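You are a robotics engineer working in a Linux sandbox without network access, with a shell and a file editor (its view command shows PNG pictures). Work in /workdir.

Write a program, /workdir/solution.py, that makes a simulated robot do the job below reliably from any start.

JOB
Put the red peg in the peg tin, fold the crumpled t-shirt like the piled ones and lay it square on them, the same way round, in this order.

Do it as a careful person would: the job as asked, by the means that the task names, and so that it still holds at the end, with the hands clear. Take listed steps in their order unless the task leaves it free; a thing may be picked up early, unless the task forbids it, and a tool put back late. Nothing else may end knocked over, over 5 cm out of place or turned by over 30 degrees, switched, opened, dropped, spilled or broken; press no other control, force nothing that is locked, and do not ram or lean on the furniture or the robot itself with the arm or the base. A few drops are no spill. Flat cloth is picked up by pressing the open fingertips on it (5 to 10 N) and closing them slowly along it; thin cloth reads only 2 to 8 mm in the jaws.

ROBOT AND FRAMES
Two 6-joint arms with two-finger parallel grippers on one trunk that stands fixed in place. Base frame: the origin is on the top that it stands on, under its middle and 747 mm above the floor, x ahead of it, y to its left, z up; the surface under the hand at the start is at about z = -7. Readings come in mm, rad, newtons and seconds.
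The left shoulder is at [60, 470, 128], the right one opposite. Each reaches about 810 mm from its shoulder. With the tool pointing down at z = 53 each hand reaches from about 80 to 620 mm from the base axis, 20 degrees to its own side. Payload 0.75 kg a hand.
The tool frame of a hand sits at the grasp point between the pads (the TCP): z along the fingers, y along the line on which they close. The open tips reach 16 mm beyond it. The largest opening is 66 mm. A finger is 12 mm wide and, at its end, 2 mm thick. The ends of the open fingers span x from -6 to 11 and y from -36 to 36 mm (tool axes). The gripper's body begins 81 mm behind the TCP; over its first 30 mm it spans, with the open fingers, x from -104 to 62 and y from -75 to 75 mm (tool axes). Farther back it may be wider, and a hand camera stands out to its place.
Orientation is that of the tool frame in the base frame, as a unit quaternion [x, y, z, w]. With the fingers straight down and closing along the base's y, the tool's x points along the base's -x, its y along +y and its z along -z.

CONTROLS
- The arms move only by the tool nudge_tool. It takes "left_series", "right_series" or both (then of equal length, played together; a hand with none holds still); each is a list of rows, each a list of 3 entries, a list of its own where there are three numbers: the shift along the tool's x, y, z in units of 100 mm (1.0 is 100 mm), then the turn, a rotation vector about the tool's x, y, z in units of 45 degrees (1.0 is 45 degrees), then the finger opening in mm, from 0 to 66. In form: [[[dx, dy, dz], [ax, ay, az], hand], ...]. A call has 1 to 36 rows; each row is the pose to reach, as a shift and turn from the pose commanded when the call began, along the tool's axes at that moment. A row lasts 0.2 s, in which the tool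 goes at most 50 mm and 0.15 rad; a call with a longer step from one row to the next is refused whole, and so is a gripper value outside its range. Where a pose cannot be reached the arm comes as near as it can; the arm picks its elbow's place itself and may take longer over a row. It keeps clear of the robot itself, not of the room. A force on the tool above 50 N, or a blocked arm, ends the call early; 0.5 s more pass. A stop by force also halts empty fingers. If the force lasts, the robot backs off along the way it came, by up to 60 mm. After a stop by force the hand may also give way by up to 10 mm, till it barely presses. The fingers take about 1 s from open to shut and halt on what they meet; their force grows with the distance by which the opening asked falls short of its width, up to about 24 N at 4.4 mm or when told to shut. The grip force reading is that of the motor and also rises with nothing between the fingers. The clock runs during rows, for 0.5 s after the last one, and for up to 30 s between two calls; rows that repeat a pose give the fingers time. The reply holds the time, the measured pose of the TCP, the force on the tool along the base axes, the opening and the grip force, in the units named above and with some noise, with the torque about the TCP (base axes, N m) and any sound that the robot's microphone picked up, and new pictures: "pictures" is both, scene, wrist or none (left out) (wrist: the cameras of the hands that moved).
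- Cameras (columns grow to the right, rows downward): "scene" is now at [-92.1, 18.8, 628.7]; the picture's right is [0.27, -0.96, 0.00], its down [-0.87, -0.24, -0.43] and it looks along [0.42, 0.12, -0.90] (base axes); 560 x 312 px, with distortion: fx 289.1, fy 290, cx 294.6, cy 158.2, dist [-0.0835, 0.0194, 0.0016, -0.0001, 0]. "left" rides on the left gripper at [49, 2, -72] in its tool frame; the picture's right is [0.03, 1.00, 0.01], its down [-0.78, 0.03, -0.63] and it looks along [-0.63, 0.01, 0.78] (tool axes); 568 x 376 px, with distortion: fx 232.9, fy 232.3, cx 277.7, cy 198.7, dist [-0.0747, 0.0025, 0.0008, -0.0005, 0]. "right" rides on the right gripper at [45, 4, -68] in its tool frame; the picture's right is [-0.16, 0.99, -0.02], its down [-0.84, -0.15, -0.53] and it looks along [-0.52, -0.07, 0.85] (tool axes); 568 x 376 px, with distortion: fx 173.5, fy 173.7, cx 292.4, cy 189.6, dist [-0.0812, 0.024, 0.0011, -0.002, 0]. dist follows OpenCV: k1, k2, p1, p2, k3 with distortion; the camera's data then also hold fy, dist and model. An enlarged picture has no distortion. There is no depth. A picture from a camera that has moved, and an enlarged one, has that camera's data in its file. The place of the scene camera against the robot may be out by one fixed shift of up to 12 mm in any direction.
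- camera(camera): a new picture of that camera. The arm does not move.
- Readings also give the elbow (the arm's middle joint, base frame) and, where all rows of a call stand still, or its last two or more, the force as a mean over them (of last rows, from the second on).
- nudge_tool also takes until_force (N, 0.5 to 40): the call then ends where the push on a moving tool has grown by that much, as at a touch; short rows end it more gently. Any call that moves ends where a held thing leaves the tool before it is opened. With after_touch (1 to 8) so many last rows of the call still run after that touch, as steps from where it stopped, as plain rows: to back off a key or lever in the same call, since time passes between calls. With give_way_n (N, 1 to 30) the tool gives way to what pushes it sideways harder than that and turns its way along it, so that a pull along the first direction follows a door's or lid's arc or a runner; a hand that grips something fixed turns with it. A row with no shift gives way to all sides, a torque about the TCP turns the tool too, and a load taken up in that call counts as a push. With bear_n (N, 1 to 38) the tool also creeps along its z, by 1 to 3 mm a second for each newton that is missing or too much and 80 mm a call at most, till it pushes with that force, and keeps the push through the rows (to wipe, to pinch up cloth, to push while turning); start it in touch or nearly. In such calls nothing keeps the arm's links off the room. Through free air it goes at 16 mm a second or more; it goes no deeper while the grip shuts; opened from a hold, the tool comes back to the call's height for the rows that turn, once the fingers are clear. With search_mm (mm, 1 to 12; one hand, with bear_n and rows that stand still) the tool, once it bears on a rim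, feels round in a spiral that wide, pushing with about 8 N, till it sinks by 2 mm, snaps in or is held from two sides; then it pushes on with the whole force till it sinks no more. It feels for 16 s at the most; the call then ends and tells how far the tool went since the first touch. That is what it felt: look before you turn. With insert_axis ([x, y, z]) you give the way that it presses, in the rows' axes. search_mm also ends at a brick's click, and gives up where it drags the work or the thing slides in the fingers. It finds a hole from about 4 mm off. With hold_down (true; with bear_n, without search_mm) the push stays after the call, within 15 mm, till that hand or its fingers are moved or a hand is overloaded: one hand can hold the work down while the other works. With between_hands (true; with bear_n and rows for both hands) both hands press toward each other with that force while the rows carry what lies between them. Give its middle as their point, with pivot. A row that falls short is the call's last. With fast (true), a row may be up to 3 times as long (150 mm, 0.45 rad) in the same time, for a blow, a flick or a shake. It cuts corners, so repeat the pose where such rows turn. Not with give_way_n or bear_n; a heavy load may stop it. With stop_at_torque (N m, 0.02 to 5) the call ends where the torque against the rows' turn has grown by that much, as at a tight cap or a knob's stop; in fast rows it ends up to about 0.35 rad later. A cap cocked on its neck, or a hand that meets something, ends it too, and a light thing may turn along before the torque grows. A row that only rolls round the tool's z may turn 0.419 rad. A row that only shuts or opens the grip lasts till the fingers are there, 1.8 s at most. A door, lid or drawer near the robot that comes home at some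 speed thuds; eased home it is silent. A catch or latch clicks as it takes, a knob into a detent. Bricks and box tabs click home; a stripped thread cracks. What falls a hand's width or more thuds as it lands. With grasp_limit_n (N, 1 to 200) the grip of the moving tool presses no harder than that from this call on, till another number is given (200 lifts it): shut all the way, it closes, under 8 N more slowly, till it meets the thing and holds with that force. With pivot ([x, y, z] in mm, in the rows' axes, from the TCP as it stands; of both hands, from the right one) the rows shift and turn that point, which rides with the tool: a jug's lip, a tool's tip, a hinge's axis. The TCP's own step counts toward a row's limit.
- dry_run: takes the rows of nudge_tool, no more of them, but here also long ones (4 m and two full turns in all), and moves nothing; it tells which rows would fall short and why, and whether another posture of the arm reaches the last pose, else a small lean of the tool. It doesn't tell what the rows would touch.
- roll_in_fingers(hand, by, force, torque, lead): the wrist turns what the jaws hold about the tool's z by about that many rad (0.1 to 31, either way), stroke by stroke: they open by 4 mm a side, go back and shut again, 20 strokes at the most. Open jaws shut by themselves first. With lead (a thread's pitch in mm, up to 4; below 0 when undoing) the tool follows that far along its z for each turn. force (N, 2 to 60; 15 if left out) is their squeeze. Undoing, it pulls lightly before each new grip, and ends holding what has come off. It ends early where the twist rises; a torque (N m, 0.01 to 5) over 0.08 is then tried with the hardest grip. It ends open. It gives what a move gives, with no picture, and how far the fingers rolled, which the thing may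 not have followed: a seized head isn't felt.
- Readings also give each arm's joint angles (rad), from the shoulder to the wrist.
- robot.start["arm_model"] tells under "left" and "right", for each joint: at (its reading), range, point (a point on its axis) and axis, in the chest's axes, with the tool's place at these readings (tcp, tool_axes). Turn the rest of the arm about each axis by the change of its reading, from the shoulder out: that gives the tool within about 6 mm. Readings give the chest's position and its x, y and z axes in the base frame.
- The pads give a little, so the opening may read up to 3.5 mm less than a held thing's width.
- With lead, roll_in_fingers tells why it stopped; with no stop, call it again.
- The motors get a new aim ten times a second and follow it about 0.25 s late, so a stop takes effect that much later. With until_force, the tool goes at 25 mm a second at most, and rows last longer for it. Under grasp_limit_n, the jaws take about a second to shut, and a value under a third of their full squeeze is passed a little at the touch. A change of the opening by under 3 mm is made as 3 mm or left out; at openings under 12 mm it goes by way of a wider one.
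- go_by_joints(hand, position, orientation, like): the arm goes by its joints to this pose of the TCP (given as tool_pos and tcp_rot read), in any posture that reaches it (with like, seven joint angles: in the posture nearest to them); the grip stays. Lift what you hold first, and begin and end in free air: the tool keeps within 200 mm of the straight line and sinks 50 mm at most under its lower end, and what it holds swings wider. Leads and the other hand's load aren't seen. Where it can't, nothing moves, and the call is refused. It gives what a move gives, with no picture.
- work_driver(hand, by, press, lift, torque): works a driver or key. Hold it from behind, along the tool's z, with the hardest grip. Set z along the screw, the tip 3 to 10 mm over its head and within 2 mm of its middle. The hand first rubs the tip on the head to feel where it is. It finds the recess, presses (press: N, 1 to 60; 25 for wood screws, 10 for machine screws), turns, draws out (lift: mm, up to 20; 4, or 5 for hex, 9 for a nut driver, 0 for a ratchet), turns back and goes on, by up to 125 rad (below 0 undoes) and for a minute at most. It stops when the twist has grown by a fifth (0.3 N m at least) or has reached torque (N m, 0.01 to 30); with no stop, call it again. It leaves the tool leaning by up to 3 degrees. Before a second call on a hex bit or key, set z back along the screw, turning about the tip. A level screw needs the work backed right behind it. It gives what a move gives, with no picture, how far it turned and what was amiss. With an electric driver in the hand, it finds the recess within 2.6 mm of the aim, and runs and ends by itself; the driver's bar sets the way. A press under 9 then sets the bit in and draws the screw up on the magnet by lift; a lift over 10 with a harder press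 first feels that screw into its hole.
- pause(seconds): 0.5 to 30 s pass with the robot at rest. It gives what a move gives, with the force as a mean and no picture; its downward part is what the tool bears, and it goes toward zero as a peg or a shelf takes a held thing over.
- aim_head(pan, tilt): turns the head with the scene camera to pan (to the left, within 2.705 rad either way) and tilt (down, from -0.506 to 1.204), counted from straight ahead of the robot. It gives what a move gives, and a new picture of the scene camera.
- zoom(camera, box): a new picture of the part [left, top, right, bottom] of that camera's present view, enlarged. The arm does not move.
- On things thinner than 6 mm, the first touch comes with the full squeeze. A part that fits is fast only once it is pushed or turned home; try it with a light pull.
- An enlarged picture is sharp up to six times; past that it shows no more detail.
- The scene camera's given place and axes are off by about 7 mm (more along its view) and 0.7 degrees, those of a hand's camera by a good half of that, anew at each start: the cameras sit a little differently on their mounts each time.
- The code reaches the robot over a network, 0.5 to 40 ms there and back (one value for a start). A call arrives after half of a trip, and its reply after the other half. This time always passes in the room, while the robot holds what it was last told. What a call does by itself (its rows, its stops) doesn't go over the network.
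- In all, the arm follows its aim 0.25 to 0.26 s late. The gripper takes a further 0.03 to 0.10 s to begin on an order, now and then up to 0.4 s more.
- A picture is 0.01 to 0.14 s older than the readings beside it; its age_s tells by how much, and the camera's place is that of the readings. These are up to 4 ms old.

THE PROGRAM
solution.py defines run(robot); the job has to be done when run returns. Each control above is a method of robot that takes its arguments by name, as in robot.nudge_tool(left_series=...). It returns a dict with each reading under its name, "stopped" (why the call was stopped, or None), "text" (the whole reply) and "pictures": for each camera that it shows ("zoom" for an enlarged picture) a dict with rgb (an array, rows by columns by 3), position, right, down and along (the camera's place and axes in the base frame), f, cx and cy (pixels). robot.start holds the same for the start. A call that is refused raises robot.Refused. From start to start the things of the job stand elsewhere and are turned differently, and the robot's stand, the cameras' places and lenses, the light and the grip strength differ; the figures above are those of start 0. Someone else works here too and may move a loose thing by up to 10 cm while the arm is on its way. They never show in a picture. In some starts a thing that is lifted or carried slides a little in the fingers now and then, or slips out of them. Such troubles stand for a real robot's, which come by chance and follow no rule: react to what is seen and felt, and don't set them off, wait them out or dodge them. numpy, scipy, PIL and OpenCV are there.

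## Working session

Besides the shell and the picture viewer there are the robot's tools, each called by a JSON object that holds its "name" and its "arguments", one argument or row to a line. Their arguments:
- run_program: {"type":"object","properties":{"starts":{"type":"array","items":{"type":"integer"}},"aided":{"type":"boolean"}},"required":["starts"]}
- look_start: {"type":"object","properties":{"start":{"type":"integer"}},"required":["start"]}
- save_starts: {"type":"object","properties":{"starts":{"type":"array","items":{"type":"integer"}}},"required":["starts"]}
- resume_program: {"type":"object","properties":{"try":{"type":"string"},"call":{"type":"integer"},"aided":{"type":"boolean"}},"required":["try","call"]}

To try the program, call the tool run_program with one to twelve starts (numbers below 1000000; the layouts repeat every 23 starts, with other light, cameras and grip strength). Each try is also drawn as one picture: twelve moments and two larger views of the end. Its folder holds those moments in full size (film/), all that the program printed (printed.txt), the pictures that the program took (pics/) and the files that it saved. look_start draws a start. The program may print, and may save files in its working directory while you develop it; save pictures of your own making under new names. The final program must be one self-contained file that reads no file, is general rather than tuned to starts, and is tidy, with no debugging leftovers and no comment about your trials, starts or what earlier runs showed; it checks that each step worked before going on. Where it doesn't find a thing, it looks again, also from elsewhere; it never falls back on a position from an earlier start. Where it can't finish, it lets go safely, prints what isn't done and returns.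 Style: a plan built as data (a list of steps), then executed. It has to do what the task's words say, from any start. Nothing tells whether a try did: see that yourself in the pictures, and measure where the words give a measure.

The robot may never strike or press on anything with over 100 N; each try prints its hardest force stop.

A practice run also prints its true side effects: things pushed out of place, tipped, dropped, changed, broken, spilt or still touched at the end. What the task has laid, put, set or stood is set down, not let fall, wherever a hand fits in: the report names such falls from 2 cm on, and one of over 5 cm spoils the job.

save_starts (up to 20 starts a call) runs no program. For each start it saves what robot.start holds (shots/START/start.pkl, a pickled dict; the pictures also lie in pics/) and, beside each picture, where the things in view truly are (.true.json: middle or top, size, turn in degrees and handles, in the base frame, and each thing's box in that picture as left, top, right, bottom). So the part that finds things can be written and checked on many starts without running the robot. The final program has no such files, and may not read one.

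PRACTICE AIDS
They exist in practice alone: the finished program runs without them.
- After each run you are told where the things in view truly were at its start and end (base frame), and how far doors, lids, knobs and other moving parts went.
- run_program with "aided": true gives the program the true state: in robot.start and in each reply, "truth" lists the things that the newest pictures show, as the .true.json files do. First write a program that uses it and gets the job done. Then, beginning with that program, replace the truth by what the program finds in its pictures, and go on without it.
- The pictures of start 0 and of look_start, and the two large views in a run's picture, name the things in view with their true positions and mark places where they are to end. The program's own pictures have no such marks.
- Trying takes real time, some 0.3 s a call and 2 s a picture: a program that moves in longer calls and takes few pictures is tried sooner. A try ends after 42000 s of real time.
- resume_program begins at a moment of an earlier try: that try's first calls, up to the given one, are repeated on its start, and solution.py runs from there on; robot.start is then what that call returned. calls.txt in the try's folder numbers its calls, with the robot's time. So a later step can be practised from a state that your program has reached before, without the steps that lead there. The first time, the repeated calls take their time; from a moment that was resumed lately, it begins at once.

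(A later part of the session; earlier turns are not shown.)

{"name": "run_program", "arguments": {
  "starts": [367,379,340,362,460,480,501,494,505,500,487,488],
  "aided": true
}}

```text
start 367: the program ran to its end; ended at 271 s after 158 calls; force stops 0; side effects: none; picture: runs/051_start367/film.png
truly, at the start (base frame, mm): red peg middle [296.0, 19.0, 5.0], turned 117.0 degrees; peg tin top [325.0, -211.0, 1.0], turned -71.0 degrees; green t-shirt middle [224.0, 184.0, 23.0], its own corners (two of the hem, then the upper outer ends) [[242.0, 179.0, -1.0], [203.0, 233.0, -1.0], [177.0, 267.0, 3.0], [296.0, 118.0, -2.0]], the middle of its top edge [212.0, 299.0, -1.0], 24% lying open; blue peg middle [335.0, -181.0, 9.0], turned -71.0 degrees; peg tin middle [325.0, -211.0, 15.0], turned -71.0 degrees; folded green t-shirt middle [67.0, -216.0, 29.0], turned -84.0 degrees; folded green t-shirt middle [79.0, -209.0, 7.0], turned -86.0 degrees
truly, at the end (base frame, mm): red peg middle [326.0, -232.0, 9.0], turned 111.0 degrees; peg tin top [325.0, -211.0, 1.0], turned -71.0 degrees; green t-shirt middle [61.0, -216.0, 53.0], its own corners (two of the hem, then the upper outer ends) [[174.0, -173.0, 46.0], [158.0, -228.0, 44.0], [60.0, -178.0, 40.0], [95.0, -245.0, 49.0]], the middle of its top edge [146.0, -215.0, 56.0], 26% lying open; washing basket middle [423.0, 569.0, 32.0], turned 5.0 degrees; peg tin middle [325.0, -211.0, 15.0], turned -71.0 degrees; blue peg middle [335.0, -181.0, 9.0], turned -71.0 degrees; folded green t-shirt middle [67.0, -216.0, 29.0], turned -84.0 degrees; folded green t-shirt middle [79.0, -209.0, 7.0], turned -86.0 degrees

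start 379: the program ran to its end; ended at 292 s after 172 calls; force stops 0; side effects: none; picture: runs/051_start379/film.png
truly, at the start (base frame, mm): red peg middle [401.0, 53.0, 4.0], turned -153.0 degrees; peg tin top [301.0, -204.0, 1.0], turned -103.0 degrees; green t-shirt middle [113.0, 150.0, 22.0], its own corners (two of the hem, then the upper outer ends) [[131.0, 145.0, -2.0], [90.0, 198.0, -2.0], [64.0, 231.0, 2.0], [188.0, 85.0, -3.0]], the middle of its top edge [97.0, 264.0, -2.0], 24% lying open; blue peg middle [325.0, -184.0, 8.0], turned -103.0 degrees; peg tin middle [301.0, -204.0, 14.0], turned -103.0 degrees; folded green t-shirt middle [54.0, -195.0, 28.0], turned -96.0 degrees; folded green t-shirt middle [64.0, -195.0, 7.0], turned -98.0 degrees; washing basket middle [470.0, 549.0, 30.0], turned 23.0 degrees
truly, at the end (base frame, mm): red peg middle [297.0, -219.0, 8.0], turned -99.0 degrees; peg tin top [304.0, -200.0, 1.0], turned -103.0 degrees; green t-shirt middle [46.0, -181.0, 52.0], its own corners (two of the hem, then the upper outer ends) [[139.0, -149.0, 43.0], [126.0, -188.0, 42.0], [125.0, -182.0, 39.0], [17.0, -174.0, 50.0]], the middle of its top edge [144.0, -183.0, 45.0], 27% lying open; washing basket middle [470.0, 549.0, 30.0], turned 23.0 degrees; peg tin middle [304.0, -200.0, 14.0], turned -103.0 degrees; blue peg middle [328.0, -181.0, 8.0], turned -103.0 degrees; folded green t-shirt middle [54.0, -195.0, 28.0], turned -96.0 degrees; folded green t-shirt middle [64.0, -194.0, 7.0], turned -99.0 degrees

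start 340: the program ran to its end; ended at 255 s after 145 calls; force stops 0; side effects: none; picture: runs/051_start340/film.png
truly, at the start (base frame, mm): red peg middle [118.0, 27.0, -1.0], turned 6.0 degrees; peg tin top [384.0, -84.0, -5.0], turned -76.0 degrees; green t-shirt middle [117.0, 213.0, 16.0], its own corners (two of the hem, then the upper outer ends) [[133.0, 203.0, -8.0], [111.0, 266.0, -8.0], [97.0, 306.0, -4.0], [167.0, 128.0, -9.0]], the middle of its top edge [140.0, 326.0, -8.0], 24% lying open; blue peg middle [396.0, -55.0, 3.0], turned -76.0 degrees; peg tin middle [384.0, -84.0, 9.0], turned -76.0 degrees; washing basket middle [455.0, 585.0, 26.0], turned -23.0 degrees; folded green t-shirt middle [61.0, -244.0, 22.0], turned -88.0 degrees; folded green t-shirt middle [71.0, -240.0, 1.0], turned -91.0 degrees
truly, at the end (base frame, mm): red peg middle [385.0, -101.0, 3.0], turned 102.0 degrees; peg tin top [385.0, -84.0, -5.0], turned -76.0 degrees; green t-shirt middle [54.0, -240.0, 45.0], its own corners (two of the hem, then the upper outer ends) [[153.0, -187.0, 42.0], [139.0, -227.0, 34.0], [75.0, -208.0, 33.0], [53.0, -279.0, 50.0]], the middle of its top edge [160.0, -228.0, 36.0], 26% lying open; washing basket middle [455.0, 585.0, 26.0], turned -23.0 degrees; folded green t-shirt middle [61.0, -244.0, 22.0], turned -88.0 degrees; folded green t-shirt middle [71.0, -240.0, 1.0], turned -91.0 degrees; peg tin middle [385.0, -84.0, 9.0], turned -76.0 degrees; blue peg middle [401.0, -53.0, 3.0], turned -73.0 degrees

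start 362: the program ran to its end; ended at 279 s after 162 calls; force stops 0; side effects: none; picture: runs/051_start362/film.png
truly, at the start (base frame, mm): red peg middle [302.0, 114.0, 5.0], turned -155.0 degrees; peg tin top [338.0, -138.0, 1.0], turned -73.0 degrees; green t-shirt middle [176.0, 220.0, 23.0], its own corners (two of the hem, then the upper outer ends) [[191.0, 209.0, -2.0], [174.0, 273.0, -1.0], [162.0, 314.0, 3.0], [220.0, 132.0, -2.0]], the middle of its top edge [206.0, 331.0, -1.0], 24% lying open; blue peg middle [348.0, -107.0, 10.0], turned -73.0 degrees; peg tin middle [338.0, -138.0, 16.0], turned -73.0 degrees; washing basket middle [491.0, 604.0, 33.0], turned -3.0 degrees; folded green t-shirt middle [56.0, -254.0, 28.0], turned -91.0 degrees; folded green t-shirt middle [66.0, -251.0, 7.0], turned -93.0 degrees
truly, at the end (base frame, mm): red peg middle [342.0, -150.0, 10.0], turned -78.0 degrees; peg tin top [338.0, -138.0, 1.0], turned -73.0 degrees; green t-shirt middle [58.0, -253.0, 53.0], its own corners (two of the hem, then the upper outer ends) [[127.0, -190.0, 46.0], [121.0, -237.0, 43.0], [155.0, -253.0, 44.0], [59.0, -278.0, 59.0]], the middle of its top edge [170.0, -223.0, 42.0], 31% lying open; washing basket middle [491.0, 604.0, 33.0], turned -3.0 degrees; folded green t-shirt middle [56.0, -254.0, 28.0], turned -91.0 degrees; folded green t-shirt middle [66.0, -251.0, 7.0], turned -93.0 degrees; peg tin middle [338.0, -138.0, 16.0], turned -73.0 degrees; blue peg middle [349.0, -106.0, 10.0], turned -70.0 degrees

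start 460: the program ran to its end; ended at 244 s after 149 calls; force stops 0; side effects: none; picture: runs/051_start460/film.png
truly, at the start (base frame, mm): red peg middle [97.0, -36.0, 1.0], turned 22.0 degrees; peg tin top [259.0, -184.0, -3.0], turned -94.0 degrees; green t-shirt middle [123.0, 217.0, 18.0], its own corners (two of the hem, then the upper outer ends) [[137.0, 205.0, -6.0], [124.0, 270.0, -6.0], [116.0, 312.0, -2.0], [160.0, 126.0, -6.0]], the middle of its top edge [161.0, 325.0, -6.0], 24% lying open; blue peg middle [279.0, -161.0, 5.0], turned -94.0 degrees; peg tin middle [259.0, -184.0, 10.0], turned -94.0 degrees; folded green t-shirt middle [36.0, -235.0, 24.0], turned -93.0 degrees; folded green t-shirt middle [47.0, -231.0, 3.0], turned -95.0 degrees; washing basket middle [462.0, 547.0, 30.0], turned 11.0 degrees
truly, at the end (base frame, mm): red peg middle [260.0, -202.0, 5.0], turned 86.0 degrees; peg tin top [259.0, -184.0, -3.0], turned -94.0 degrees; green t-shirt middle [37.0, -223.0, 52.0], its own corners (two of the hem, then the upper outer ends) [[125.0, -215.0, 37.0], [141.0, -225.0, 36.0], [86.0, -216.0, 43.0], [26.0, -260.0, 58.0]], the middle of its top edge [137.0, -225.0, 46.0], 26% lying open; washing basket middle [462.0, 547.0, 30.0], turned 11.0 degrees; peg tin middle [259.0, -184.0, 10.0], turned -94.0 degrees; blue peg middle [283.0, -159.0, 5.0], turned -92.0 degrees; folded green t-shirt middle [36.0, -235.0, 24.0], turned -93.0 degrees; folded green t-shirt middle [47.0, -231.0, 3.0], turned -95.0 degrees

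start 480: the program ran to its end; ended at 253 s after 152 calls; force stops 0; side effects: none; picture: runs/051_start480/film.png
truly, at the start (base frame, mm): red peg middle [101.0, 24.0, 4.0], turned 43.0 degrees; peg tin top [317.0, -199.0, -1.0], turned -94.0 degrees; green t-shirt middle [182.0, 183.0, 21.0], its own corners (two of the hem, then the upper outer ends) [[197.0, 171.0, -4.0], [183.0, 236.0, -4.0], [174.0, 277.0, 0.0], [222.0, 92.0, -4.0]], the middle of its top edge [218.0, 292.0, -3.0], 24% lying open; blue peg middle [338.0, -175.0, 8.0], turned -94.0 degrees; peg tin middle [317.0, -199.0, 13.0], turned -94.0 degrees; folded green t-shirt middle [39.0, -232.0, 26.0], turned -95.0 degrees; folded green t-shirt middle [50.0, -229.0, 5.0], turned -98.0 degrees; washing basket middle [562.0, 509.0, 29.0], turned -7.0 degrees
truly, at the end (base frame, mm): red peg middle [310.0, -212.0, 8.0], turned 86.0 degrees; peg tin top [317.0, -199.0, -1.0], turned -94.0 degrees; green t-shirt middle [29.0, -230.0, 50.0], its own corners (two of the hem, then the upper outer ends) [[126.0, -201.0, 39.0], [114.0, -236.0, 41.0], [102.0, -204.0, 41.0], [26.0, -266.0, 52.0]], the middle of its top edge [135.0, -239.0, 42.0], 28% lying open; peg tin middle [317.0, -199.0, 13.0], turned -94.0 degrees; washing basket middle [562.0, 509.0, 29.0], turned -7.0 degrees; blue peg middle [341.0, -174.0, 8.0], turned -89.0 degrees; folded green t-shirt middle [39.0, -232.0, 26.0], turned -95.0 degrees; folded green t-shirt middle [50.0, -229.0, 5.0], turned -98.0 degrees

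start 501: the program ran to its end; ended at 244 s after 145 calls; force stops 0; side effects: none; picture: runs/051_start501/film.png
truly, at the start (base frame, mm): red peg middle [118.0, 27.0, -1.0], turned 6.0 degrees; peg tin top [384.0, -84.0, -5.0], turned -76.0 degrees; green t-shirt middle [117.0, 213.0, 16.0], its own corners (two of the hem, then the upper outer ends) [[133.0, 203.0, -8.0], [111.0, 266.0, -8.0], [97.0, 306.0, -4.0], [167.0, 128.0, -9.0]], the middle of its top edge [140.0, 326.0, -8.0], 24% lying open; blue peg middle [396.0, -55.0, 3.0], turned -76.0 degrees; peg tin middle [384.0, -84.0, 9.0], turned -76.0 degrees; washing basket middle [455.0, 585.0, 26.0], turned -23.0 degrees; folded green t-shirt middle [61.0, -244.0, 22.0], turned -88.0 degrees; folded green t-shirt middle [71.0, -240.0, 1.0], turned -91.0 degrees
truly, at the end (base frame, mm): red peg middle [384.0, -99.0, 3.0], turned 100.0 degrees; peg tin top [384.0, -84.0, -5.0], turned -76.0 degrees; green t-shirt middle [41.0, -240.0, 49.0], its own corners (two of the hem, then the upper outer ends) [[141.0, -188.0, 34.0], [105.0, -210.0, 34.0], [38.0, -231.0, 33.0], [63.0, -265.0, 44.0]], the middle of its top edge [152.0, -256.0, 35.0], 24% lying open; washing basket middle [455.0, 585.0, 26.0], turned -23.0 degrees; folded green t-shirt middle [61.0, -244.0, 22.0], turned -88.0 degrees; folded green t-shirt middle [71.0, -240.0, 1.0], turned -91.0 degrees; peg tin middle [384.0, -84.0, 9.0], turned -76.0 degrees; blue peg middle [396.0, -52.0, 3.0], turned -77.0 degrees

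start 494: the program ran to its end; ended at 345 s after 176 calls; force stops 0; side effects: none; picture: runs/051_start494/film.png
truly, at the start (base frame, mm): red peg middle [401.0, 53.0, 4.0], turned -153.0 degrees; peg tin top [301.0, -204.0, 1.0], turned -103.0 degrees; green t-shirt middle [113.0, 150.0, 22.0], its own corners (two of the hem, then the upper outer ends) [[131.0, 145.0, -2.0], [90.0, 198.0, -2.0], [64.0, 231.0, 2.0], [188.0, 85.0, -3.0]], the middle of its top edge [97.0, 264.0, -2.0], 24% lying open; blue peg middle [325.0, -184.0, 8.0], turned -103.0 degrees; peg tin middle [301.0, -204.0, 14.0], turned -103.0 degrees; folded green t-shirt middle [54.0, -195.0, 28.0], turned -96.0 degrees; folded green t-shirt middle [64.0, -195.0, 7.0], turned -98.0 degrees
truly, at the end (base frame, mm): red peg middle [296.0, -222.0, 8.0], turned -97.0 degrees; peg tin top [302.0, -201.0, 1.0], turned -103.0 degrees; green t-shirt middle [48.0, -180.0, 53.0], its own corners (two of the hem, then the upper outer ends) [[146.0, -160.0, 42.0], [120.0, -182.0, 40.0], [108.0, -197.0, 39.0], [39.0, -201.0, 66.0]], the middle of its top edge [149.0, -181.0, 44.0], 26% lying open; washing basket middle [470.0, 549.0, 30.0], turned 23.0 degrees; peg tin middle [302.0, -201.0, 14.0], turned -103.0 degrees; blue peg middle [327.0, -182.0, 8.0], turned -103.0 degrees; folded green t-shirt middle [54.0, -195.0, 28.0], turned -96.0 degrees; folded green t-shirt middle [64.0, -195.0, 7.0], turned -98.0 degrees

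start 505: the program ran to its end; ended at 253 s after 149 calls; force stops 0; side effects: none; picture: runs/051_start505/film.png
truly, at the start (base frame, mm): red peg middle [296.0, 20.0, 6.0], turned 117.0 degrees; peg tin top [325.0, -211.0, 1.0], turned -71.0 degrees; green t-shirt middle [224.0, 184.0, 23.0], its own corners (two of the hem, then the upper outer ends) [[242.0, 179.0, -1.0], [203.0, 234.0, -1.0], [177.0, 267.0, 3.0], [296.0, 118.0, -2.0]], the middle of its top edge [212.0, 299.0, -1.0], 24% lying open; blue peg middle [334.0, -181.0, 10.0], turned -71.0 degrees; peg tin middle [325.0, -211.0, 14.0], turned -71.0 degrees; folded green t-shirt middle [67.0, -216.0, 29.0], turned -84.0 degrees; folded green t-shirt middle [79.0, -209.0, 7.0], turned -86.0 degrees
truly, at the end (base frame, mm): red peg middle [324.0, -229.0, 10.0], turned 111.0 degrees; peg tin top [324.0, -212.0, 1.0], turned -71.0 degrees; green t-shirt middle [52.0, -202.0, 57.0], its own corners (two of the hem, then the upper outer ends) [[146.0, -166.0, 41.0], [88.0, -167.0, 60.0], [103.0, -193.0, 40.0], [70.0, -229.0, 53.0]], the middle of its top edge [170.0, -203.0, 41.0], 26% lying open; washing basket middle [422.0, 570.0, 31.0], turned 5.0 degrees; peg tin middle [324.0, -212.0, 14.0], turned -71.0 degrees; blue peg middle [333.0, -182.0, 10.0], turned -71.0 degrees; folded green t-shirt middle [67.0, -216.0, 29.0], turned -84.0 degrees; folded green t-shirt middle [79.0, -209.0, 7.0], turned -86.0 degrees

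start 500: the program ran to its end; ended at 264 s after 153 calls; force stops 0; side effects: none; picture: runs/051_start500/film.png
truly, at the start (base frame, mm): red peg middle [302.0, 114.0, 5.0], turned -155.0 degrees; peg tin top [338.0, -138.0, 1.0], turned -73.0 degrees; green t-shirt middle [176.0, 220.0, 23.0], its own corners (two of the hem, then the upper outer ends) [[191.0, 209.0, -2.0], [174.0, 273.0, -1.0], [162.0, 314.0, 3.0], [220.0, 132.0, -2.0]], the middle of its top edge [206.0, 331.0, -1.0], 24% lying open; blue peg middle [348.0, -107.0, 10.0], turned -73.0 degrees; peg tin middle [338.0, -138.0, 16.0], turned -73.0 degrees; folded green t-shirt middle [56.0, -254.0, 28.0], turned -91.0 degrees; folded green t-shirt middle [66.0, -251.0, 7.0], turned -93.0 degrees
truly, at the end (base frame, mm): red peg middle [345.0, -164.0, 10.0], turned -74.0 degrees; peg tin top [338.0, -138.0, 1.0], turned -73.0 degrees; green t-shirt middle [47.0, -259.0, 53.0], its own corners (two of the hem, then the upper outer ends) [[144.0, -195.0, 42.0], [112.0, -244.0, 48.0], [76.0, -234.0, 40.0], [53.0, -287.0, 54.0]], the middle of its top edge [159.0, -248.0, 42.0], 27% lying open; washing basket middle [491.0, 604.0, 33.0], turned -3.0 degrees; folded green t-shirt middle [56.0, -254.0, 28.0], turned -91.0 degrees; folded green t-shirt middle [66.0, -251.0, 7.0], turned -93.0 degrees; peg tin middle [338.0, -138.0, 16.0], turned -73.0 degrees; blue peg middle [348.0, -107.0, 10.0], turned -73.0 degrees

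start 487: the program ran to its end; ended at 268 s after 159 calls; force stops 0; side effects: none; picture: runs/051_start487/film.png
truly, at the start (base frame, mm): red peg middle [286.0, 109.0, 3.0], turned 86.0 degrees; peg tin top [311.0, -159.0, -1.0], turned -94.0 degrees; green t-shirt middle [151.0, 206.0, 20.0], its own corners (two of the hem, then the upper outer ends) [[170.0, 207.0, -4.0], [116.0, 246.0, -4.0], [82.0, 271.0, 0.0], [240.0, 164.0, -4.0]], the middle of its top edge [105.0, 311.0, -4.0], 24% lying open; blue peg middle [332.0, -136.0, 8.0], turned -94.0 degrees; peg tin middle [311.0, -159.0, 13.0], turned -94.0 degrees; washing basket middle [414.0, 529.0, 30.0], turned 35.0 degrees; folded green t-shirt middle [35.0, -241.0, 26.0], turned -91.0 degrees; folded green t-shirt middle [45.0, -239.0, 5.0], turned -93.0 degrees
truly, at the end (base frame, mm): red peg middle [312.0, -173.0, 8.0], turned 85.0 degrees; peg tin top [311.0, -159.0, -1.0], turned -94.0 degrees; green t-shirt middle [-2.0, -255.0, 46.0], its own corners (two of the hem, then the upper outer ends) [[-34.0, -296.0, 46.0], [-95.0, -222.0, 8.0], [86.0, -207.0, 37.0], [21.0, -287.0, 42.0]], the middle of its top edge [113.0, -220.0, 45.0], 30% lying open; washing basket middle [414.0, 527.0, 30.0], turned 35.0 degrees; peg tin middle [311.0, -159.0, 13.0], turned -94.0 degrees; blue peg middle [334.0, -136.0, 8.0], turned -93.0 degrees; folded green t-shirt middle [35.0, -241.0, 26.0], turned -91.0 degrees; folded green t-shirt middle [45.0, -239.0, 5.0], turned -93.0 degrees

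start 488: the program ran to its end; ended at 244 s after 154 calls; force stops 0; side effects: none; picture: runs/051_start488/film.png
truly, at the start (base frame, mm): red peg middle [129.0, -20.0, 0.0], turned 166.0 degrees; peg tin top [283.0, -207.0, -4.0], turned -105.0 degrees; green t-shirt middle [121.0, 207.0, 18.0], its own corners (two of the hem, then the upper outer ends) [[136.0, 195.0, -7.0], [122.0, 260.0, -7.0], [113.0, 301.0, -3.0], [160.0, 116.0, -7.0]], the middle of its top edge [157.0, 316.0, -6.0], 24% lying open; blue peg middle [307.0, -189.0, 4.0], turned -105.0 degrees; peg tin middle [283.0, -207.0, 9.0], turned -105.0 degrees; folded green t-shirt middle [39.0, -248.0, 23.0], turned -84.0 degrees; folded green t-shirt middle [50.0, -242.0, 2.0], turned -86.0 degrees
truly, at the end (base frame, mm): red peg middle [268.0, -228.0, 4.0], turned -104.0 degrees; peg tin top [293.0, -220.0, -4.0], turned -110.0 degrees; green t-shirt middle [317.0, 83.0, 0.0], its own corners (two of the hem, then the upper outer ends) [[381.0, 136.0, -6.0], [174.0, 294.0, -5.0], [513.0, 218.0, 1.0], [208.0, -151.0, -7.0]], the middle of its top edge [431.0, -32.0, -6.0], 65% lying open; washing basket middle [364.0, 581.0, 27.0], turned -55.0 degrees; peg tin middle [293.0, -220.0, 9.0], turned -110.0 degrees; blue peg middle [290.0, -191.0, 4.0], turned -91.0 degrees; folded green t-shirt middle [39.0, -248.0, 23.0], turned -84.0 degrees; folded green t-shirt middle [50.0, -242.0, 2.0], turned -86.0 degrees
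lay_by_hem: the hem does not lie open
lay_by_hem: the hem does not lie open
lay_by_hem: the hem does not lie open
lay_by_hem: the hem does not lie open
```

```bash
cd /workdir && ls && wc -l src/*.py dev/*.py
```

```text
__pycache__
aims
dev
ev.py
ev2.py
ev3.py
ev4.py
ev5.py
ev6.py
ev7.py
mk.sh
mk0.sh
mont.py
moved.py
pics
queue
runs
shots
solution.py
src
st.py
start0
tmp
    8 src/00_head.py
  205 src/10_motion.py
  115 src/20_camera.py
  189 src/30_things.py
  270 src/40_job.py
  111 src/50_spread.py
  150 src/60_fold.py
   46 src/70_plan.py
   77 dev/dbg.py
  111 dev/dbg0.py
   13 dev/e1.py
   23 dev/e10.py
   30 dev/e11.py
   23 dev/e12.py
    5 dev/e2.py
   13 dev/e3.py
   27 dev/e4.py
   20 dev/e5.py
   14 dev/e6.py
   14 dev/e7.py
   22 dev/e8.py
   18 dev/e9.py
   17 dev/f1.py
    5 dev/f2.py
    8 dev/f3.py
  129 dev/lib0.py
 1663 total
```

```bash
cd /workdir && cat src/00_head.py src/10_motion.py src/20_camera.py
```

```text
"""Put the red peg in its tin, fold the crumpled t-shirt and lay it on the pile."""

from collections import Counter, namedtuple

import cv2
import numpy as np
from scipy.optimize import least_squares
from scipy.spatial.transform import Rotation


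# ---------------------------------------------------------------- geometry

HANDS = ("left", "right")
SIDE = {"left": 1.0, "right": -1.0}
UP = np.array([0.0, 0.0, 1.0])
FINGERS_DOWN = Rotation.from_quat([0, 1, 0, 0])
TIP = 16.0  # from the TCP to the fingertips
WIDE = 66.0  # largest opening
ROW_S = 0.2
SAG = 0.02  # mm that a hand hangs below its aim, for each mm from the shoulder
SPRING_LEVER = 540.0  # at this distance from the shoulder the arm gives 1 mm to a newton
# Balls (x, y, z, radius) that enclose a hand, from its fingertips in tool axes, and the trunk with its head.
HAND_BALLS = np.array([(0, 62, -112, 22), (0, -62, -112, 22), (-72, 0, -125, 36), (62, 0, -95, 30),
                       (0, 0, -60, 22), (0, 0, -150, 45), (0, 0, -216, 48)], float)
TRUNK_BALLS = np.array([(-0.146 * z, 0, z, 28 if z < 600 else 70) for z in range(30, 631, 30)])


class Trouble(Exception):
    """A step did not work."""


class Miss(Trouble):
    """A step did not get under way, and has left things as they were."""


def vec(*values):
    return np.array(values, float)


def unit(v):
    v = np.asarray(v, float)
    return v / max(np.linalg.norm(v), 1e-9)


def at(xy, z):
    return vec(xy[0], xy[1], z)


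def heading(v):
    return np.degrees(np.arctan2(v[1], v[0]))


def direction(degrees):
    return vec(np.cos(np.radians(degrees)), np.sin(np.radians(degrees)))


def wrap(degrees, period=360.0):
    return (degrees + period / 2) % period - period / 2


def turn(yaw):
    return Rotation.from_euler("z", yaw, degrees=True)


def pointing(yaw, lean=0.0, toward=None):
    """Fingers down, closing across the heading `yaw`, with the tips leaned to the heading `toward`."""
    d = direction(yaw if toward is None else toward)
    tilt = Rotation.from_rotvec(np.radians(lean) * vec(d[1], -d[0], 0))
    return tilt * turn(yaw) * FINGERS_DOWN


def trunk_gap(tip, rot):
    """The room between the trunk and a hand in this pose."""
    apart = np.linalg.norm((tip + rot.apply(HAND_BALLS[:, :3]))[:, None] - TRUNK_BALLS[:, :3], axis=-1)
    return (apart - HAND_BALLS[:, 3:] - TRUNK_BALLS[:, 3]).min()


# ---------------------------------------------------------------- arms

Way = namedtuple("Way", "tip rot opening", defaults=(None, None, None))
Posture = namedtuple("Posture", "stretch roll bend spin")


class Arms:
    """Moves the fingertips through poses given in the base frame."""

    def __init__(self, robot):
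        self.robot = robot
        self.reading = robot.start
        self.shoulder, self.links, self.aim = {}, {}, {}
        self.offset = {hand: np.zeros(3) for hand in HANDS}
        for hand in HANDS:
            model = robot.start["arm_model"][hand]
            chain = np.array([model["point"][i] for i in (1, 3, 5)] + [model["tcp"]])
            self.shoulder[hand] = chain[0] + robot.start["chest position"]
            self.links[hand] = np.linalg.norm(np.diff(chain, axis=0), axis=1)
            self.aim[hand] = Way(self.tip(hand), self.rot(hand), min(self.opening(hand), WIDE))

    def rot(self, hand):
        return Rotation.from_quat(self.reading[hand + "_tcp_rot"])

    def tip(self, hand):
        return self.reading[hand + "_tool_pos"] + TIP * self.rot(hand).apply(UP) + self.offset[hand]

    def correct(self, hand, shift):
        """Take note that the fingertips lie this far from where they are read."""
        self.offset[hand] = self.offset[hand] + shift
        self.aim[hand] = self.aim[hand]._replace(tip=self.aim[hand].tip + shift)

    def opening(self, hand):
        return self.reading[hand + "_opening"]

    def bearing(self, hand, point):
        """Heading from the shoulder to a point."""
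        return heading(np.asarray(point[:2]) - self.shoulder[hand][:2])

    def posture(self, hand, tip, rot):
        """Stretch of the arm (1 is straight) and its wrist angles in a pose, elbow up."""
        upper, fore, palm = self.links[hand]
        _, across, along = rot.as_matrix().T
        wrist = tip - (palm + TIP) * along - self.shoulder[hand]
        span = np.linalg.norm(wrist)
        out = unit(at(wrist, 0))
        hinge = np.cross(UP, out)
        rise = np.arcsin(wrist[2] / span) + np.arccos(
            np.clip((upper**2 + span**2 - fore**2) / (2 * upper * span), -1, 1))
        forearm = unit(wrist - upper * (np.cos(rise) * out + np.sin(rise) * UP))
        axis = unit(np.cross(forearm, along))
        return Posture(span / (upper + fore),
                       np.arctan2(np.cross(hinge, axis) @ forearm, hinge @ axis),
                       np.arccos(np.clip(forearm @ along, -1, 1)),
                       np.arctan2(np.cross(axis, across) @ along, axis @ across))

    def reaches(self, hand, tip, rot):
        p = self.posture(hand, self.upheld(hand, Way(tip)).tip, rot)
        return p.stretch < 0.98 and abs(p.roll) < 1.8 and 0.3 < p.bend < 2.05 and abs(p.spin) < 2.8

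    def leaning(self, hand, tip, yaw=None, least=0.0):
        """The pose with the smallest lean away from the shoulder that reaches `tip`."""
        tip = np.asarray(tip, float)
        toward = self.bearing(hand, tip)
        for lean in np.arange(least, 100, 2.0):
            rot = pointing(toward if yaw is None else yaw, lean, toward)
            if self.reaches(hand, tip, rot):
                return Way(tip, rot)
        raise Trouble(f"the {hand} hand cannot reach {np.round(tip)}")

    def upheld(self, hand, way):
        """The aim that ends up at `way`, given that the arm sags."""
        if way.tip is None:
            return way
        return way._replace(tip=way.tip + SAG * np.linalg.norm((way.tip - self.shoulder[hand])[:2]) * UP)

    def move(self, ways, speed=220.0, **options):
        """Go through waypoints ({hand: Way or list of Ways}); unset fields stay as they are."""
        ways = {h: w if isinstance(w, list) else [w] for h, w in ways.items()}
        now = {h: self.aim[h] for h in ways}
        rows = []
        for leg in zip(*ways.values()):
            goal = {h: Way(*(old if new is None else new for old, new in zip(now[h], w)))
                    for h, w in zip(ways, leg)}
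            shift = {h: goal[h].tip - now[h].tip for h in ways}
            twist = {h: (goal[h].rot * now[h].rot.inv()).as_rotvec() for h in ways}
            count = max(1, *(int(np.ceil(max(np.linalg.norm(shift[h]) / (speed * ROW_S),
                                             np.linalg.norm(twist[h]) / 0.145))) for h in ways))
            rows += [{h: Way(now[h].tip + part * shift[h],
                             Rotation.from_rotvec(part * twist[h]) * now[h].rot, goal[h].opening)
                      for h in ways} for part in np.arange(1, count + 1) / count]
            now = rows[-1]
        for first in range(0, len(rows), 36):
            if not self.play(rows[first:first + 36], **options):
                return False
        return True

    def play(self, rows, **options):
        """One call of nudge_tool; True if it ran to its end."""
        series = {}
        for hand in rows[0]:
            back = self.aim[hand].rot.inv()
            series[hand + "_series"] = [
                [((back.apply(w.tip - self.aim[hand].tip - TIP * w.rot.apply(UP)) + TIP * UP) / 100).tolist(),
                 ((back * w.rot).as_rotvec() / (np.pi / 4)).tolist(), float(w.opening)]
                for w in (row[hand] for row in rows)]
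        self.reading = self.robot.nudge_tool(**series, **options)
        text = self.reading["text"]
        whole = not self.reading["stopped"] and "out of reach" not in text
        for hand, last in rows[-1].items():
            if whole:
                self.aim[hand] = last
            elif "on the row's line" in text:
                start = self.aim[hand].tip
                line = unit(last.tip - start)
                self.aim[hand] = last._replace(tip=start + line * ((self.tip(hand) - start) @ line))
            else:
                self.aim[hand] = Way(self.tip(hand), self.rot(hand), last.opening)
        return whole

    def grip(self, hands, opening):
        self.move({h: Way(opening=opening) for h in hands})

    def lag(self, hand):
        """How far the fingertips rest from where they were sent."""
        return self.tip(hand) - self.aim[hand].tip

    def bear(self, hand, rows=7, slide=np.zeros(3), force=5.0):
        """Creep down until the hand presses with this force, sliding on the way if asked."""
        start = self.aim[hand]
        self.play([{hand: start._replace(tip=start.tip + slide * (i + 1) / rows)} for i in range(rows)],
                  bear_n=force, insert_axis=start.rot.inv().apply(-UP).tolist())
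        lever = np.linalg.norm((self.tip(hand) - self.shoulder[hand])[:2])
        sunk = self.reading[hand + "_contact_force"][2] * (lever / SPRING_LEVER) ** 2
        self.aim[hand] = self.aim[hand]._replace(tip=at(self.aim[hand].tip, self.tip(hand)[2] - sunk))


# ---------------------------------------------------------------- cameras

class Picture:
    """A picture with its camera; `error` shifts (mm) and turns (rad) the camera in its own axes."""

    def __init__(self, data, error=np.zeros(6)):
        self.data, self.rgb = data, data["rgb"]
        axes = np.array([data["right"], data["down"], data["along"]], float).T
        self.position = data["position"] + axes @ error[:3]
        self.axes = axes @ Rotation.from_rotvec(error[3:6]).as_matrix()
        self.focal = vec(data["f"], data.get("fy", data["f"]))
        self.centre = vec(data["cx"], data["cy"])
        self.radial = data.get("dist", (0, 0))[:2]

    def bulge(self, flat):
        r2 = np.minimum((flat**2).sum(-1, keepdims=True), 5.0)
        return 1 + self.radial[0] * r2 + self.radial[1] * r2**2

    def project(self, points):
        local = (points - self.position) @ self.axes
        flat = local[..., :2] / np.maximum(local[..., 2:], 1.0)
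        return self.centre + self.focal * flat * self.bulge(flat)

    def ray(self, pixels):
        flat = seen = (pixels - self.centre) / self.focal
        for _ in range(8):
            flat = seen / self.bulge(flat)
        return flat @ self.axes[:, :2].T + self.axes[:, 2]

    def on_level(self, pixels, z):
        """Where (x, y) the rays of these pixels meet the level `z`."""
        ray = self.ray(pixels)
        return self.position[:2] + ray[..., :2] * (z - self.position[2]) / np.minimum(ray[..., 2:], -1e-3)


def find_fingertips(picture, tip, rot):
    """The pixel where the dark wedge of the shut fingers ends, and how well it fits (0 to 1)."""
    _, across, along = rot.as_matrix().T

    def wedge(length, margin=0):
        half = 1.5 + 0.48 * length
        outline = tip + np.array([1.5 * across, half * across - length * along,
                                  -half * across - length * along, -1.5 * across])
        pixels = picture.project(outline) - picture.project(tip) + 100
        mask = cv2.fillPoly(np.zeros((201, 201), np.uint8), [np.round(pixels * 16).astype(np.int32)], 1, shift=4)
        return cv2.dilate(mask, disc(margin)) > 0

    red = channels(picture)[0]
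    dark, light = np.percentile(red, (4, 70))
    finger = np.clip(2 * (light - red) / max(light - dark, 0.1) - 0.5, 0, 1)
    inner, ring = wedge(28), wedge(22, 12) & ~wedge(60)
    _, fit, _, pixel = cv2.minMaxLoc(cv2.filter2D(finger, -1, inner / inner.sum() - ring / ring.sum()))
    return vec(*pixel), fit


def channels(picture):
    """Logarithms of red, green and blue, whose differences do not change with the light."""
    return cv2.split(np.log(cv2.GaussianBlur(picture.rgb.astype(np.float32), (0, 0), 0.8) + 8))


def disc(radius):
    return cv2.getStructuringElement(cv2.MORPH_ELLIPSE, (2 * radius + 1,) * 2)


def patches(mask):
    """Outer outlines (column, row) of the patches of a mask, largest first."""
    found = cv2.findContours(mask.astype(np.uint8), cv2.RETR_EXTERNAL, cv2.CHAIN_APPROX_NONE)[0]
    return [c[:, 0] for c in sorted(found, key=cv2.contourArea, reverse=True)]


def filled(shape, outlines):
    return cv2.fillPoly(np.zeros(shape, np.uint8), outlines, 1)


def area(outline):
    return cv2.contourArea(outline.astype(np.float32))


def middle_of(outline):
    moments = cv2.moments(outline.astype(np.float32))
    return vec(moments["m10"], moments["m01"]) / moments["m00"]


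def depth_in(outline, point):
    """How far a point lies inside an outline; below 0 outside."""
    return cv2.pointPolygonTest(outline.astype(np.float32), (float(point[0]), float(point[1])), True)


class Box(namedtuple("Box", "centre yaw length width", defaults=(0.0, 0.0))):
    """A rectangle on the table; its own axes run along `yaw` and to the left of it."""

    @classmethod
    def around(cls, outline):
        centre, (a, b), angle = cv2.minAreaRect(outline.astype(np.float32))
        return cls(vec(*centre), wrap(angle if a >= b else angle + 90, 180), max(a, b), min(a, b))

    @property
    def axes(self):
        return np.array([direction(self.yaw), direction(self.yaw + 90)])

    @property
    def outline(self):
        return self.centre + vec((1, 1), (-1, 1), (-1, -1), (1, -1)) * (self.length / 2, self.width / 2) @ self.axes

    def point(self, along, across):
        return self.centre + vec(along, across) @ self.axes

    def local(self, points):
        return (points - self.centre) @ self.axes.T


    def beyond(self, points):
        """How far points lie outside the rectangle's sides; below 0 inside."""
        return (np.abs(self.local(points)) - (self.length / 2, self.width / 2)).max(-1)
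```

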